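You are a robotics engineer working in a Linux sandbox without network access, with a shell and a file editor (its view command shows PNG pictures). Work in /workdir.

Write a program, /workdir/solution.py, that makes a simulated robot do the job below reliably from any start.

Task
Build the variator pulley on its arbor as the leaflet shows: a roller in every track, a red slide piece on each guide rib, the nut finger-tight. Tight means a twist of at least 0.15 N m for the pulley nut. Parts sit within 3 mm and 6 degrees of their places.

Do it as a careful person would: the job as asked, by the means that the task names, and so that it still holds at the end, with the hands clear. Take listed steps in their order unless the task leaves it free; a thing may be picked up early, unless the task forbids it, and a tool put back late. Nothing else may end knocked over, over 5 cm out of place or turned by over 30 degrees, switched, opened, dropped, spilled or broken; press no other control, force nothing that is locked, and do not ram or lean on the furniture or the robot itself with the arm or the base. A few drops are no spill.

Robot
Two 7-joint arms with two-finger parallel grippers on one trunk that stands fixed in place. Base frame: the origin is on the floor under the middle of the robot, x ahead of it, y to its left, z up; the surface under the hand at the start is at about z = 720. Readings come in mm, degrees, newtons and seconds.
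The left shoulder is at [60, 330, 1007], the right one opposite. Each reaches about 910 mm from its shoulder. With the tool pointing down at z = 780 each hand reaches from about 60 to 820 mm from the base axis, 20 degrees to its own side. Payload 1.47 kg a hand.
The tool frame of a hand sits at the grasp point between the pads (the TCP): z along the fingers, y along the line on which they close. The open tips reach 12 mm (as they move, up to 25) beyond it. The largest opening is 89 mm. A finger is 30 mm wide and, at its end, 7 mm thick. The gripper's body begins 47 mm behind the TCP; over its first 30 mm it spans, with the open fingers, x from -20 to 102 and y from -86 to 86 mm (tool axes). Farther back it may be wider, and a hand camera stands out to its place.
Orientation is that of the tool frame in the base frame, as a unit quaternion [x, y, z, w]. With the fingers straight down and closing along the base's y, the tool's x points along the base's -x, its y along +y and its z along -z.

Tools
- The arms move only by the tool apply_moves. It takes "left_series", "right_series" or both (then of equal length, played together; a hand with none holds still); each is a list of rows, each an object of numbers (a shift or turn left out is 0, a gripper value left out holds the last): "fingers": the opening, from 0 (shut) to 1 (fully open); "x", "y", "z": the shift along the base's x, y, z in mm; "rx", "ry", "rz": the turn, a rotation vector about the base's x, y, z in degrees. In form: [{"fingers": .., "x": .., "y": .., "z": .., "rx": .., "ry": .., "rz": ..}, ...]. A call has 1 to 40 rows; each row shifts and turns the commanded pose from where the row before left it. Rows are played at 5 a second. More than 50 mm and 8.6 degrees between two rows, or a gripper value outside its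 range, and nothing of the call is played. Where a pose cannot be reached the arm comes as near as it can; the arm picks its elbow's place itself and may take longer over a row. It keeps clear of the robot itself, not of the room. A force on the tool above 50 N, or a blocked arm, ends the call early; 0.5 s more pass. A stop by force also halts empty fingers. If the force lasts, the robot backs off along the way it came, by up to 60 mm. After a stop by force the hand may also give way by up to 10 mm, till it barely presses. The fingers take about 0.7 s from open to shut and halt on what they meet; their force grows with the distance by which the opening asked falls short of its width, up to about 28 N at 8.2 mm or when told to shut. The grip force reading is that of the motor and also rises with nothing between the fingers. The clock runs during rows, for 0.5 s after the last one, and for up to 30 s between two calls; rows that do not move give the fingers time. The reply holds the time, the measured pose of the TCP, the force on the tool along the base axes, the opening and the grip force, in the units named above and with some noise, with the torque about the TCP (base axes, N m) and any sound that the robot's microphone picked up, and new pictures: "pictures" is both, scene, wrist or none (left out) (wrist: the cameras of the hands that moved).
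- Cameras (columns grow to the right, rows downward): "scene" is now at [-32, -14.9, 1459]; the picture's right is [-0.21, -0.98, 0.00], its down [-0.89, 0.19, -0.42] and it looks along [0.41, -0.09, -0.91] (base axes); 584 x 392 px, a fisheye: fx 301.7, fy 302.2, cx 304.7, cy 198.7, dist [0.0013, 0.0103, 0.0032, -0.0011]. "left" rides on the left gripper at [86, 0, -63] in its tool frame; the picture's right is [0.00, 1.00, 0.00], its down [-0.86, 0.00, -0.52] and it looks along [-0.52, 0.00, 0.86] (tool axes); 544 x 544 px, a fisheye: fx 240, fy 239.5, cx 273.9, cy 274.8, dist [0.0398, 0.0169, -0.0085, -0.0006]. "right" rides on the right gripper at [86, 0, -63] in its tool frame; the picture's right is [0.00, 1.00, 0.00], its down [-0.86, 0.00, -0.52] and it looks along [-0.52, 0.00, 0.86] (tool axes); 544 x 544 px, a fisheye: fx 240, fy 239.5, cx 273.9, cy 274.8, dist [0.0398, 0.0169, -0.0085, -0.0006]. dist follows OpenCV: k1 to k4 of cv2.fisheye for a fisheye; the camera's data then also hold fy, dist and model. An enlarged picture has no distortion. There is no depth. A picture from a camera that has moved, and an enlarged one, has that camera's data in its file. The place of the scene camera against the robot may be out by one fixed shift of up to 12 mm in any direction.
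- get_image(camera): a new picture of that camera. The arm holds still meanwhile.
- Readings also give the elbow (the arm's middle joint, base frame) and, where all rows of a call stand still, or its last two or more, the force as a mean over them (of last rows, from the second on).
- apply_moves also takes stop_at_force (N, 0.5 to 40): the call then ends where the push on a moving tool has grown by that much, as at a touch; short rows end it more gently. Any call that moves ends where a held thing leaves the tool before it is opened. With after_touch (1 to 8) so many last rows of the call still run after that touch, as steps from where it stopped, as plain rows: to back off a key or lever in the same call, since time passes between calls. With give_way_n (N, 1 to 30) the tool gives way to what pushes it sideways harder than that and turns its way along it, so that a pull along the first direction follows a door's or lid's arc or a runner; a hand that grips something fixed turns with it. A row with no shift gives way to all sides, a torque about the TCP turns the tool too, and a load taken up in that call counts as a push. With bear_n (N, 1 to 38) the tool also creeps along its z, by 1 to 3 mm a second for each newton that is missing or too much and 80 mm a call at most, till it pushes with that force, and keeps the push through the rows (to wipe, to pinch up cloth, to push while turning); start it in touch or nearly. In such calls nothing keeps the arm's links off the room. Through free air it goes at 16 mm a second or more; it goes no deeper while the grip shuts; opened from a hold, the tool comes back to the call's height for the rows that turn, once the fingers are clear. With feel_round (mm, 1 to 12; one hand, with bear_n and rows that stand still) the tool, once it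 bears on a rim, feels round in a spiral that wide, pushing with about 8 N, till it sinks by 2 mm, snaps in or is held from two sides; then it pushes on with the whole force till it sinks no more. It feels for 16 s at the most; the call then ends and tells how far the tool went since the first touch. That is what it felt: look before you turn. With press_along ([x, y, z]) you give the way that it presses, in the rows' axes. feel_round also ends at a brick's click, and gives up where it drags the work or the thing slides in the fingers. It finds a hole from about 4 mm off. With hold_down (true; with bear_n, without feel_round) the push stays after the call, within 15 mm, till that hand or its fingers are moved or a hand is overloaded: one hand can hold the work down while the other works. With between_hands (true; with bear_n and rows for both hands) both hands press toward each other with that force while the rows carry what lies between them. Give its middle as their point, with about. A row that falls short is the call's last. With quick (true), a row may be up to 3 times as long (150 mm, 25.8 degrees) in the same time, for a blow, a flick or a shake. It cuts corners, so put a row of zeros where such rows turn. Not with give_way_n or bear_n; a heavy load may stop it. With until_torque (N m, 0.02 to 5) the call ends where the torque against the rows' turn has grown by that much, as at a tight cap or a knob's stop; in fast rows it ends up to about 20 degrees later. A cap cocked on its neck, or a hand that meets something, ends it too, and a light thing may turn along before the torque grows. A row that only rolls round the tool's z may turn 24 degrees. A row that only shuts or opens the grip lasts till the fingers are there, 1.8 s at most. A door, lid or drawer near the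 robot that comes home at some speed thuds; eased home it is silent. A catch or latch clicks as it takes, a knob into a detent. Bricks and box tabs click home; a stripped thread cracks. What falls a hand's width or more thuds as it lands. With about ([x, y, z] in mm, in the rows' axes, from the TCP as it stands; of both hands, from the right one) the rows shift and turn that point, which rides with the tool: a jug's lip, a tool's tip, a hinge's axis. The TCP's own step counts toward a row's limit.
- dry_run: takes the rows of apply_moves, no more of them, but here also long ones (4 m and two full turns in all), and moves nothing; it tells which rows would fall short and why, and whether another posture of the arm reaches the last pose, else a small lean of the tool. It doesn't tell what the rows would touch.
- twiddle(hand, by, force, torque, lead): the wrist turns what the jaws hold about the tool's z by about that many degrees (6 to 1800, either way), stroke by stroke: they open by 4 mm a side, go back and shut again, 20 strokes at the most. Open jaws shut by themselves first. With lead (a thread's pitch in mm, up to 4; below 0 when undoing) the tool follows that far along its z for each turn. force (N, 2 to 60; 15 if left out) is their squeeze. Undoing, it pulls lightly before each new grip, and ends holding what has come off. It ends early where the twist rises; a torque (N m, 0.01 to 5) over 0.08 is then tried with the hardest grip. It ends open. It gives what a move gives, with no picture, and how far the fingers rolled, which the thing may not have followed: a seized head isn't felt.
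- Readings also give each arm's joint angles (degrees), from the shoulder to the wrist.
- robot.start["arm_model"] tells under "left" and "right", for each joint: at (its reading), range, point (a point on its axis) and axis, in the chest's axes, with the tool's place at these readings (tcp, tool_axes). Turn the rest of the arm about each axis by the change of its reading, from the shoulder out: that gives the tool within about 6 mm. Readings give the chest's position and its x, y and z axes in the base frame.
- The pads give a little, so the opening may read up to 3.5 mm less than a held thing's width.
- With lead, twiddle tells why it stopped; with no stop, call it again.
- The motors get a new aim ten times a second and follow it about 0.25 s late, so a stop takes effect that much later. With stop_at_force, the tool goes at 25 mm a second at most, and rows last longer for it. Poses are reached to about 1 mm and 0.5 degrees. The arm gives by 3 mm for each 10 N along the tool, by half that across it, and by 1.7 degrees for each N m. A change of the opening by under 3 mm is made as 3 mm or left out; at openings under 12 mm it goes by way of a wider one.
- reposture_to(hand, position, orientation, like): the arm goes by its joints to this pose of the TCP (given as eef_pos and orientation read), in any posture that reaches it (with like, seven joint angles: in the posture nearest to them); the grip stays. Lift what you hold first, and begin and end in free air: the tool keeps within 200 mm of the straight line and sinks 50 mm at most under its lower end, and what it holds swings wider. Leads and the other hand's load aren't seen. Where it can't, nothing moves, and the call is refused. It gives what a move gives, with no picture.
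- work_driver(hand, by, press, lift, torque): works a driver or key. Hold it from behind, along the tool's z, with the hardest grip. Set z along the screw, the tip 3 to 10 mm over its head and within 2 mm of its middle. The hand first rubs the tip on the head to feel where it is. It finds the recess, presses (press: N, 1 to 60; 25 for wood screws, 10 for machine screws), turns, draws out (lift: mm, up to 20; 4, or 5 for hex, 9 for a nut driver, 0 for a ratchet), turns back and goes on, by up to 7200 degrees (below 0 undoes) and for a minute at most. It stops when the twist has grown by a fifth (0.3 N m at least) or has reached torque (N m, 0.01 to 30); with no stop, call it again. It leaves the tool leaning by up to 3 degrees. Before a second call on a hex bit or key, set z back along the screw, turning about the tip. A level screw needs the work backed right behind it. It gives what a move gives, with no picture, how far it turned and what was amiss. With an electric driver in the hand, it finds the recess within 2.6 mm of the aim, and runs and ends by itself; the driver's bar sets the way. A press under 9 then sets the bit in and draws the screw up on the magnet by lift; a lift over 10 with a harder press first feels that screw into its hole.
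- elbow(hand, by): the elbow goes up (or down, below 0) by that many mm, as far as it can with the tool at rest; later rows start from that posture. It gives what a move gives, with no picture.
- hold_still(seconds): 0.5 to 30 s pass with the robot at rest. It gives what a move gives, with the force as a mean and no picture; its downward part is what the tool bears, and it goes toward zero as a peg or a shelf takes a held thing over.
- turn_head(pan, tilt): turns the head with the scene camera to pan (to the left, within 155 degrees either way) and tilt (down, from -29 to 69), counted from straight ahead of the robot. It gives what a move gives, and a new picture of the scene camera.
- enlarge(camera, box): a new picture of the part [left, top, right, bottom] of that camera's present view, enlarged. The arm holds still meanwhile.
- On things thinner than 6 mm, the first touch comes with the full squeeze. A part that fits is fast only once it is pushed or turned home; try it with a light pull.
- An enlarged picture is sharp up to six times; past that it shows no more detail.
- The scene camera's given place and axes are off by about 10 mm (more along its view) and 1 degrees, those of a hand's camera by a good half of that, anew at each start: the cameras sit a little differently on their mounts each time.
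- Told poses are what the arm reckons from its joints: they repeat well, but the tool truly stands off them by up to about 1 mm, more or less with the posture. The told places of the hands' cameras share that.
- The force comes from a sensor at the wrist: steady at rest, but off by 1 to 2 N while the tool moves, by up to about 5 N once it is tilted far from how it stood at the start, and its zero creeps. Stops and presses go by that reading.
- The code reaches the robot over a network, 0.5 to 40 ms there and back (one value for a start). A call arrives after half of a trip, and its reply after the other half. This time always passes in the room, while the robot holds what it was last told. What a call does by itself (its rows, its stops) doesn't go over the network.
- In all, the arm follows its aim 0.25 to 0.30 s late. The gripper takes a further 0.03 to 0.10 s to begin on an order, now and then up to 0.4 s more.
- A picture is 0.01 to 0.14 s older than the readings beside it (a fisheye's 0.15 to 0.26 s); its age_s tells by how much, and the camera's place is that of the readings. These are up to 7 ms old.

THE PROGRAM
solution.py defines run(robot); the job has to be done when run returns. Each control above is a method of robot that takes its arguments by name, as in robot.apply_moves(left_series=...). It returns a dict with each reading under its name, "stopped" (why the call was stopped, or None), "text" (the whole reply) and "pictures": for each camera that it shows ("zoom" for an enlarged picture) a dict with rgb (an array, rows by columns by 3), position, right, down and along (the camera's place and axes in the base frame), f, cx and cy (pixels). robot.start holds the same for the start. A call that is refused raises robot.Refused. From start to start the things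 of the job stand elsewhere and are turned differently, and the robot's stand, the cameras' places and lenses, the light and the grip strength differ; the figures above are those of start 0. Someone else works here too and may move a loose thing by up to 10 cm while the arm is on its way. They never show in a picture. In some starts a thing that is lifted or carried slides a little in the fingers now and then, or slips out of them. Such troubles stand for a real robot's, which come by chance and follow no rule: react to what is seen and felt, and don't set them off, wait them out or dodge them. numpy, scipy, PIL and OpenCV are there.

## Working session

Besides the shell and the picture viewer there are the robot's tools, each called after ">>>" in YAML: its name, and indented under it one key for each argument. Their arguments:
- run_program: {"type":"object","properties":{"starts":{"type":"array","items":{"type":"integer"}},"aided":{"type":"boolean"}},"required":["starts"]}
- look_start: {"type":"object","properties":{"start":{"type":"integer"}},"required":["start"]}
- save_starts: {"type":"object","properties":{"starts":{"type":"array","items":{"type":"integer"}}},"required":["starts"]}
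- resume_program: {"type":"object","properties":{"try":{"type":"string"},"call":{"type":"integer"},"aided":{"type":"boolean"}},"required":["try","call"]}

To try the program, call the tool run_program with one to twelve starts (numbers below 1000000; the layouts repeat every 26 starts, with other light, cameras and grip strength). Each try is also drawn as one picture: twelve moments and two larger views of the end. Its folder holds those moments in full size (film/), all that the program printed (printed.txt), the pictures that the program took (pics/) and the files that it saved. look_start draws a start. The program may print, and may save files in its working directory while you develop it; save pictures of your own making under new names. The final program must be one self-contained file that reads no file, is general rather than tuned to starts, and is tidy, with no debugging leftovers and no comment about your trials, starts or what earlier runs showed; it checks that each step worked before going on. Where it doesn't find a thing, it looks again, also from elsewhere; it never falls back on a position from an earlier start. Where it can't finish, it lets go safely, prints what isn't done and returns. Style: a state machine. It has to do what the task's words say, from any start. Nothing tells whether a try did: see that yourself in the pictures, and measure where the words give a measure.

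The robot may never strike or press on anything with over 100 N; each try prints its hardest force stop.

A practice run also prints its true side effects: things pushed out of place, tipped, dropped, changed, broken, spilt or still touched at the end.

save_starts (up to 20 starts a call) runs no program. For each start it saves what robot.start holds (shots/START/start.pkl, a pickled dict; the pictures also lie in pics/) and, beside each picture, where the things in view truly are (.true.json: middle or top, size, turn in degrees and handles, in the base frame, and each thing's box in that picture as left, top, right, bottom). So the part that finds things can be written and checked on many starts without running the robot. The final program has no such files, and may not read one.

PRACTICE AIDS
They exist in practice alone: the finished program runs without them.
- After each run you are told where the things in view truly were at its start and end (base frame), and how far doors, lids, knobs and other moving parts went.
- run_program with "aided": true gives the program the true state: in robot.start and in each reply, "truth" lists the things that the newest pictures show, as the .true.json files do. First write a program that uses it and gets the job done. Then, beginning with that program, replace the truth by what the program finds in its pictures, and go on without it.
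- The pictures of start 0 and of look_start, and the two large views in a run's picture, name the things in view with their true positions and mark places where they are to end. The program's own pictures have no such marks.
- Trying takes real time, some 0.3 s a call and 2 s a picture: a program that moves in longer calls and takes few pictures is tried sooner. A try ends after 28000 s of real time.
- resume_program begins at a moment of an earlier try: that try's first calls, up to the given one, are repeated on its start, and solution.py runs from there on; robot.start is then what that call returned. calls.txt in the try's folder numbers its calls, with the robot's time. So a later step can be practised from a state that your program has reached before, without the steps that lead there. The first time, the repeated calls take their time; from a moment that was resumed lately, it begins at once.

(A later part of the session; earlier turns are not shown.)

View /tmp/m_open2.png

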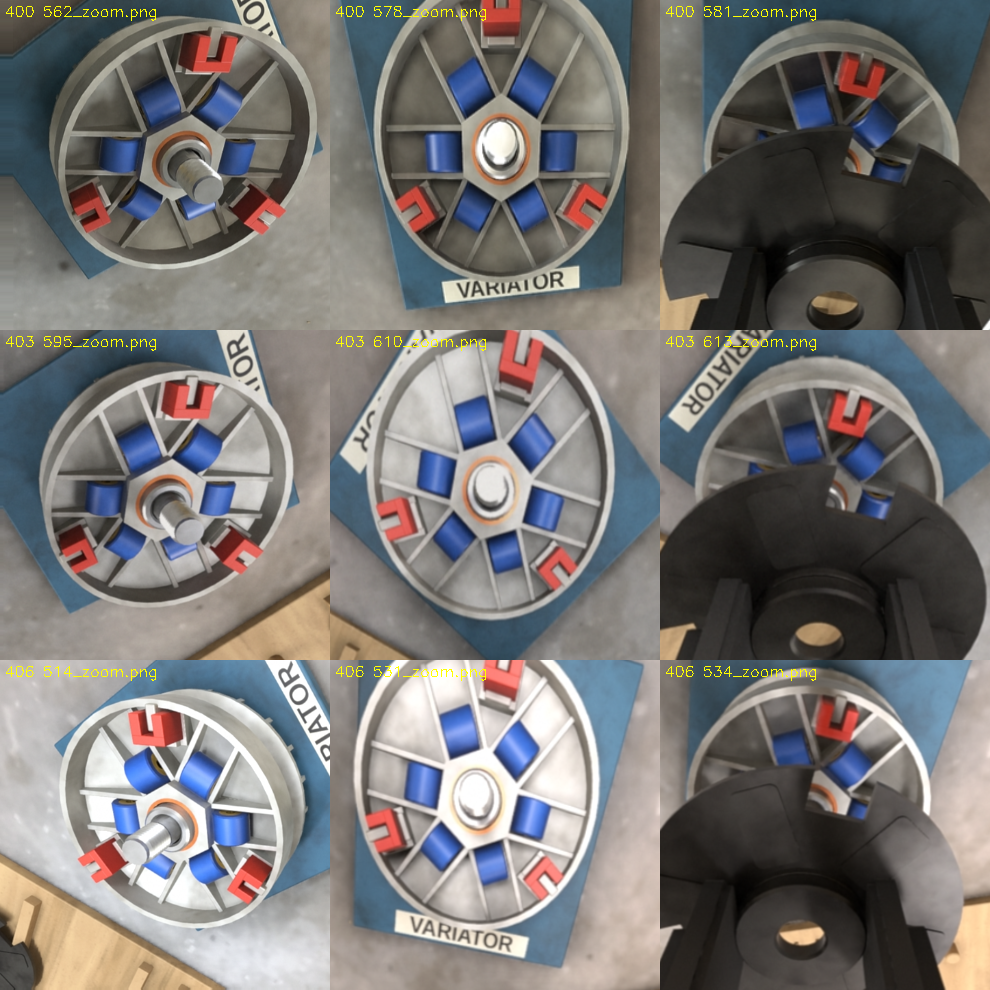

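```bash
cd /workdir && grep -nE "def (plan_draw|draw_arbor)|DRAW" solution.py; awk '/def plan_draw/,/^$/' solution.py; awk '/def draw_arbor/,/^$/' solution.py; sed -n 1830,1872p solution.py; python3 - <<'E'
import glob,cv2,numpy as np
fs=sorted(glob.glob('runs/041_start408/film/*.png'))[:6]
ims=[]
for f in fs:
    im=cv2.imread(f); im=cv2.resize(im,(584,392)); cv2.putText(im,f.split('/')[-1],(4,16),0,.5,(0,255,255),1); ims.append(im)
cv2.imwrite('/tmp/m408.png',np.vstack([np.hstack(ims[i:i+2]) for i in (0,2,4)]))
E
```

```text
1630:def plan_draw(bench, arm):
1656:    DRAW_ARBOR = auto()
1666:    WITHDRAW = auto()
1693:            self.state = State.DONE if state is State.WITHDRAW else State.RECOVER
1696:            self.state = State.WITHDRAW
1724:            return State.WITHDRAW
1727:        return State.DRAW_ARBOR if far else self.stage
1729:    def draw_arbor(self):
def plan_draw(bench, arm):
    """The shift that brings the arbor within easy reach: short, and with its base clear of the boards."""
    arbor = bench.one(ARBOR)
    relief = Relief([(thing.kind.shape, thing.pose) for thing in bench.things if thing is not arbor])
    ways = lattice(spread(200, 5), spread(200, 5), [0])
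    ways = ways[np.abs(apart(arbor.middle + ways, arm.shoulder) - EASY_REACH + 3) < 4]
    poses = np.array([shift(share * way) @ arbor.pose for way in ways for share in (0.35, 0.7, 1.05)])
    brushes = sum(relief.gaps(poses, shell(-65, 65, -70, 70, 3, 3, 5), margin) < 0 for margin in (0, 4, 10))
    return ways[np.argmin(apart(ways, 0) + 12 * brushes.reshape(-1, 3).sum(1))]

    def draw_arbor(self):
        """Slides the arbor by its shaft, a short way at a time, to where a hand can stand upright over it."""
        arbor = self.find(ARBOR)
        arm, relief = self.arm, self.bench.relief()
        way = plan_draw(self.bench, arm)
        way /= math.ceil(np.linalg.norm(way) / 60)
        pick = Choices([arm], self.bench.relief(without=arbor), SHAFT_GRIPS, arbor.pose @ np.array(spins(ROUND))).best(arm)
        self.grasp(pick, SHAFT_GRIPS, relief)
        arm.go(shift(way + 4 * unit(way)) @ arm.pose, step=5)
        arm.go(shift(-4 * unit(way)) @ arm.pose)
        self.let_go(40)
        arbor.pose = shift((origin(arm.pose) - origin(pick)) * [1, 1, 0]) @ arbor.pose
        self.find(ARBOR)
        return State.CHOOSE


    def tighten(self):
        """Turns the nut down by its flats. One that has jammed is first turned back to find the thread's start."""
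        self.take_turn(self.handiest(self.bench.one(ARBOR).middle))
        nut, _ = self.sight()
        arm, bench = self.arm, self.bench
        pose, relief = bench.upright_on_shaft(nut.pose), bench.relief()
        if distance(pose, nut.pose) > 2.5 or angle(nut.pose[:3, 2], Z) > 10:
            self.stage = State.PLAN
            bench.things.insert(0, nut)
            raise Trouble("the nut does not sit on the thread")
        hold = Choices([arm], relief, TURNING_GRIPS, NUT.alike(pose)).best(arm)
        self.grasp(hold, TURNING_GRIPS, relief)
        for by in [-240] * self.jammed + [540] * 6:
            sunk, tight = arm.twiddle(by)
            if tight and by > 0:
                self.stage, self.jammed = State.CHECK, False
                self.let_go(40)
                return State.CHECK
            hold = raised(hold, -sunk)
            arm.go(tool_pose(origin(hold), spin_and_lean(arm.pose)[0]))
        self.jammed = True
        raise Trouble("the nut has not come tight")

    def check(self):
        bench, seat = self.bench, self.seat
        thing, views = self.sight()
        self.stage = State.PLAN
        if not bench.sits(seat, thing):
            if seat.kind is NUT:
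                self.stage, self.jammed = State.TIGHTEN, True
            else:
                bench.things.insert(0, thing)
            off, askew = bench.misfit(seat, thing.pose)
            raise Trouble(f"the {seat.kind.name} is {off:.1f} mm and {askew:.0f} degrees off its place")
        bench.book(seat, thing)
        if not seat.on_shaft:
            bench.audit(views)
        self.troubles = 0
        return State.CHOOSE

    def recover(self):
        """Gets the hand clear. A part that is still held is aimed anew or set down; a lost one is looked for."""
```

View /tmp/m408.png

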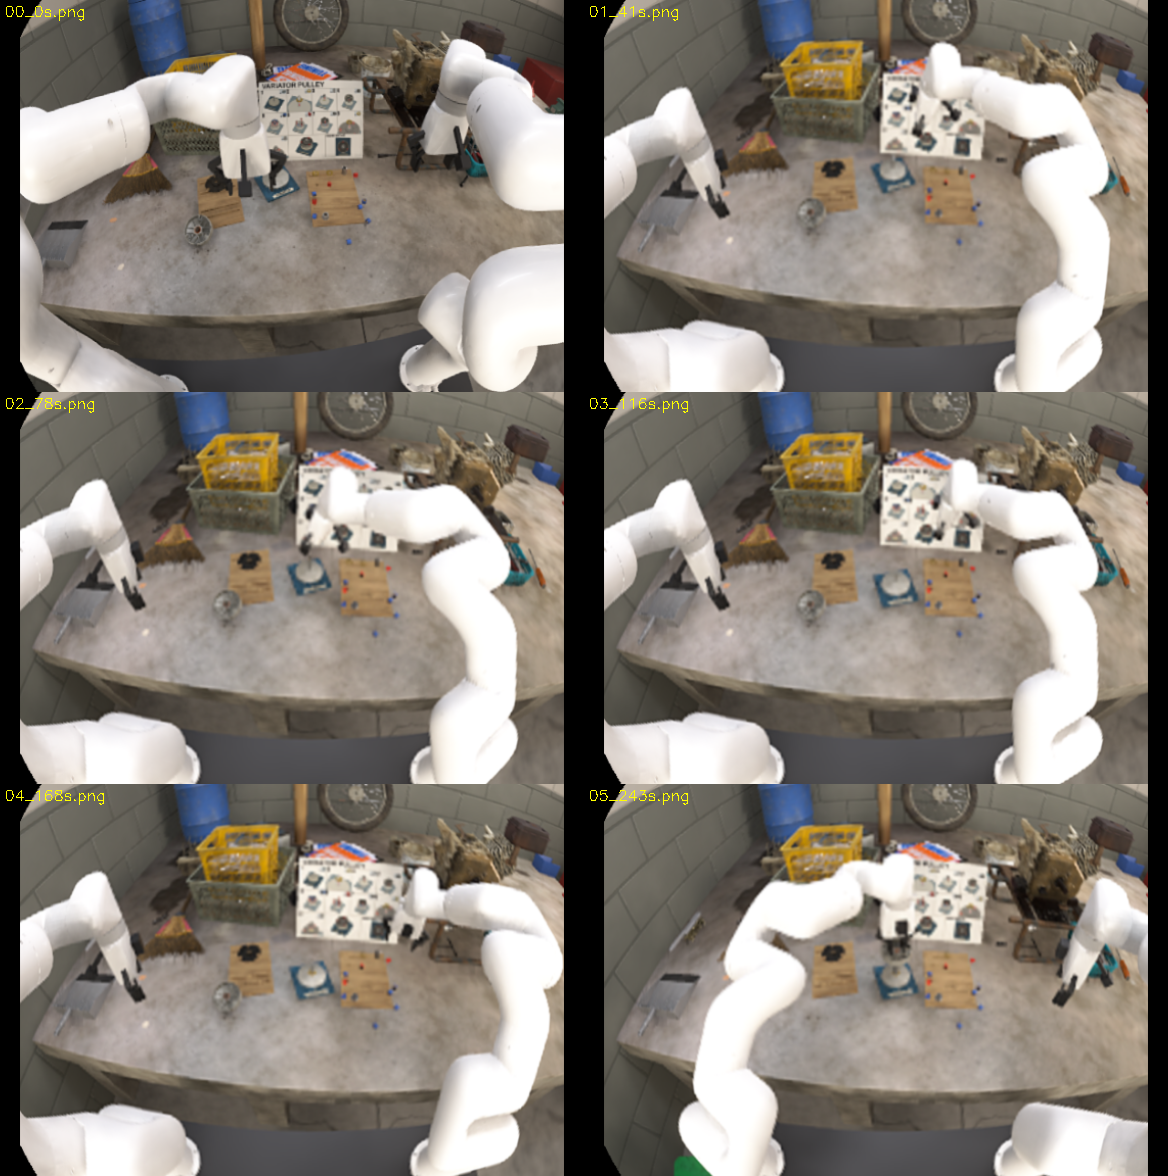

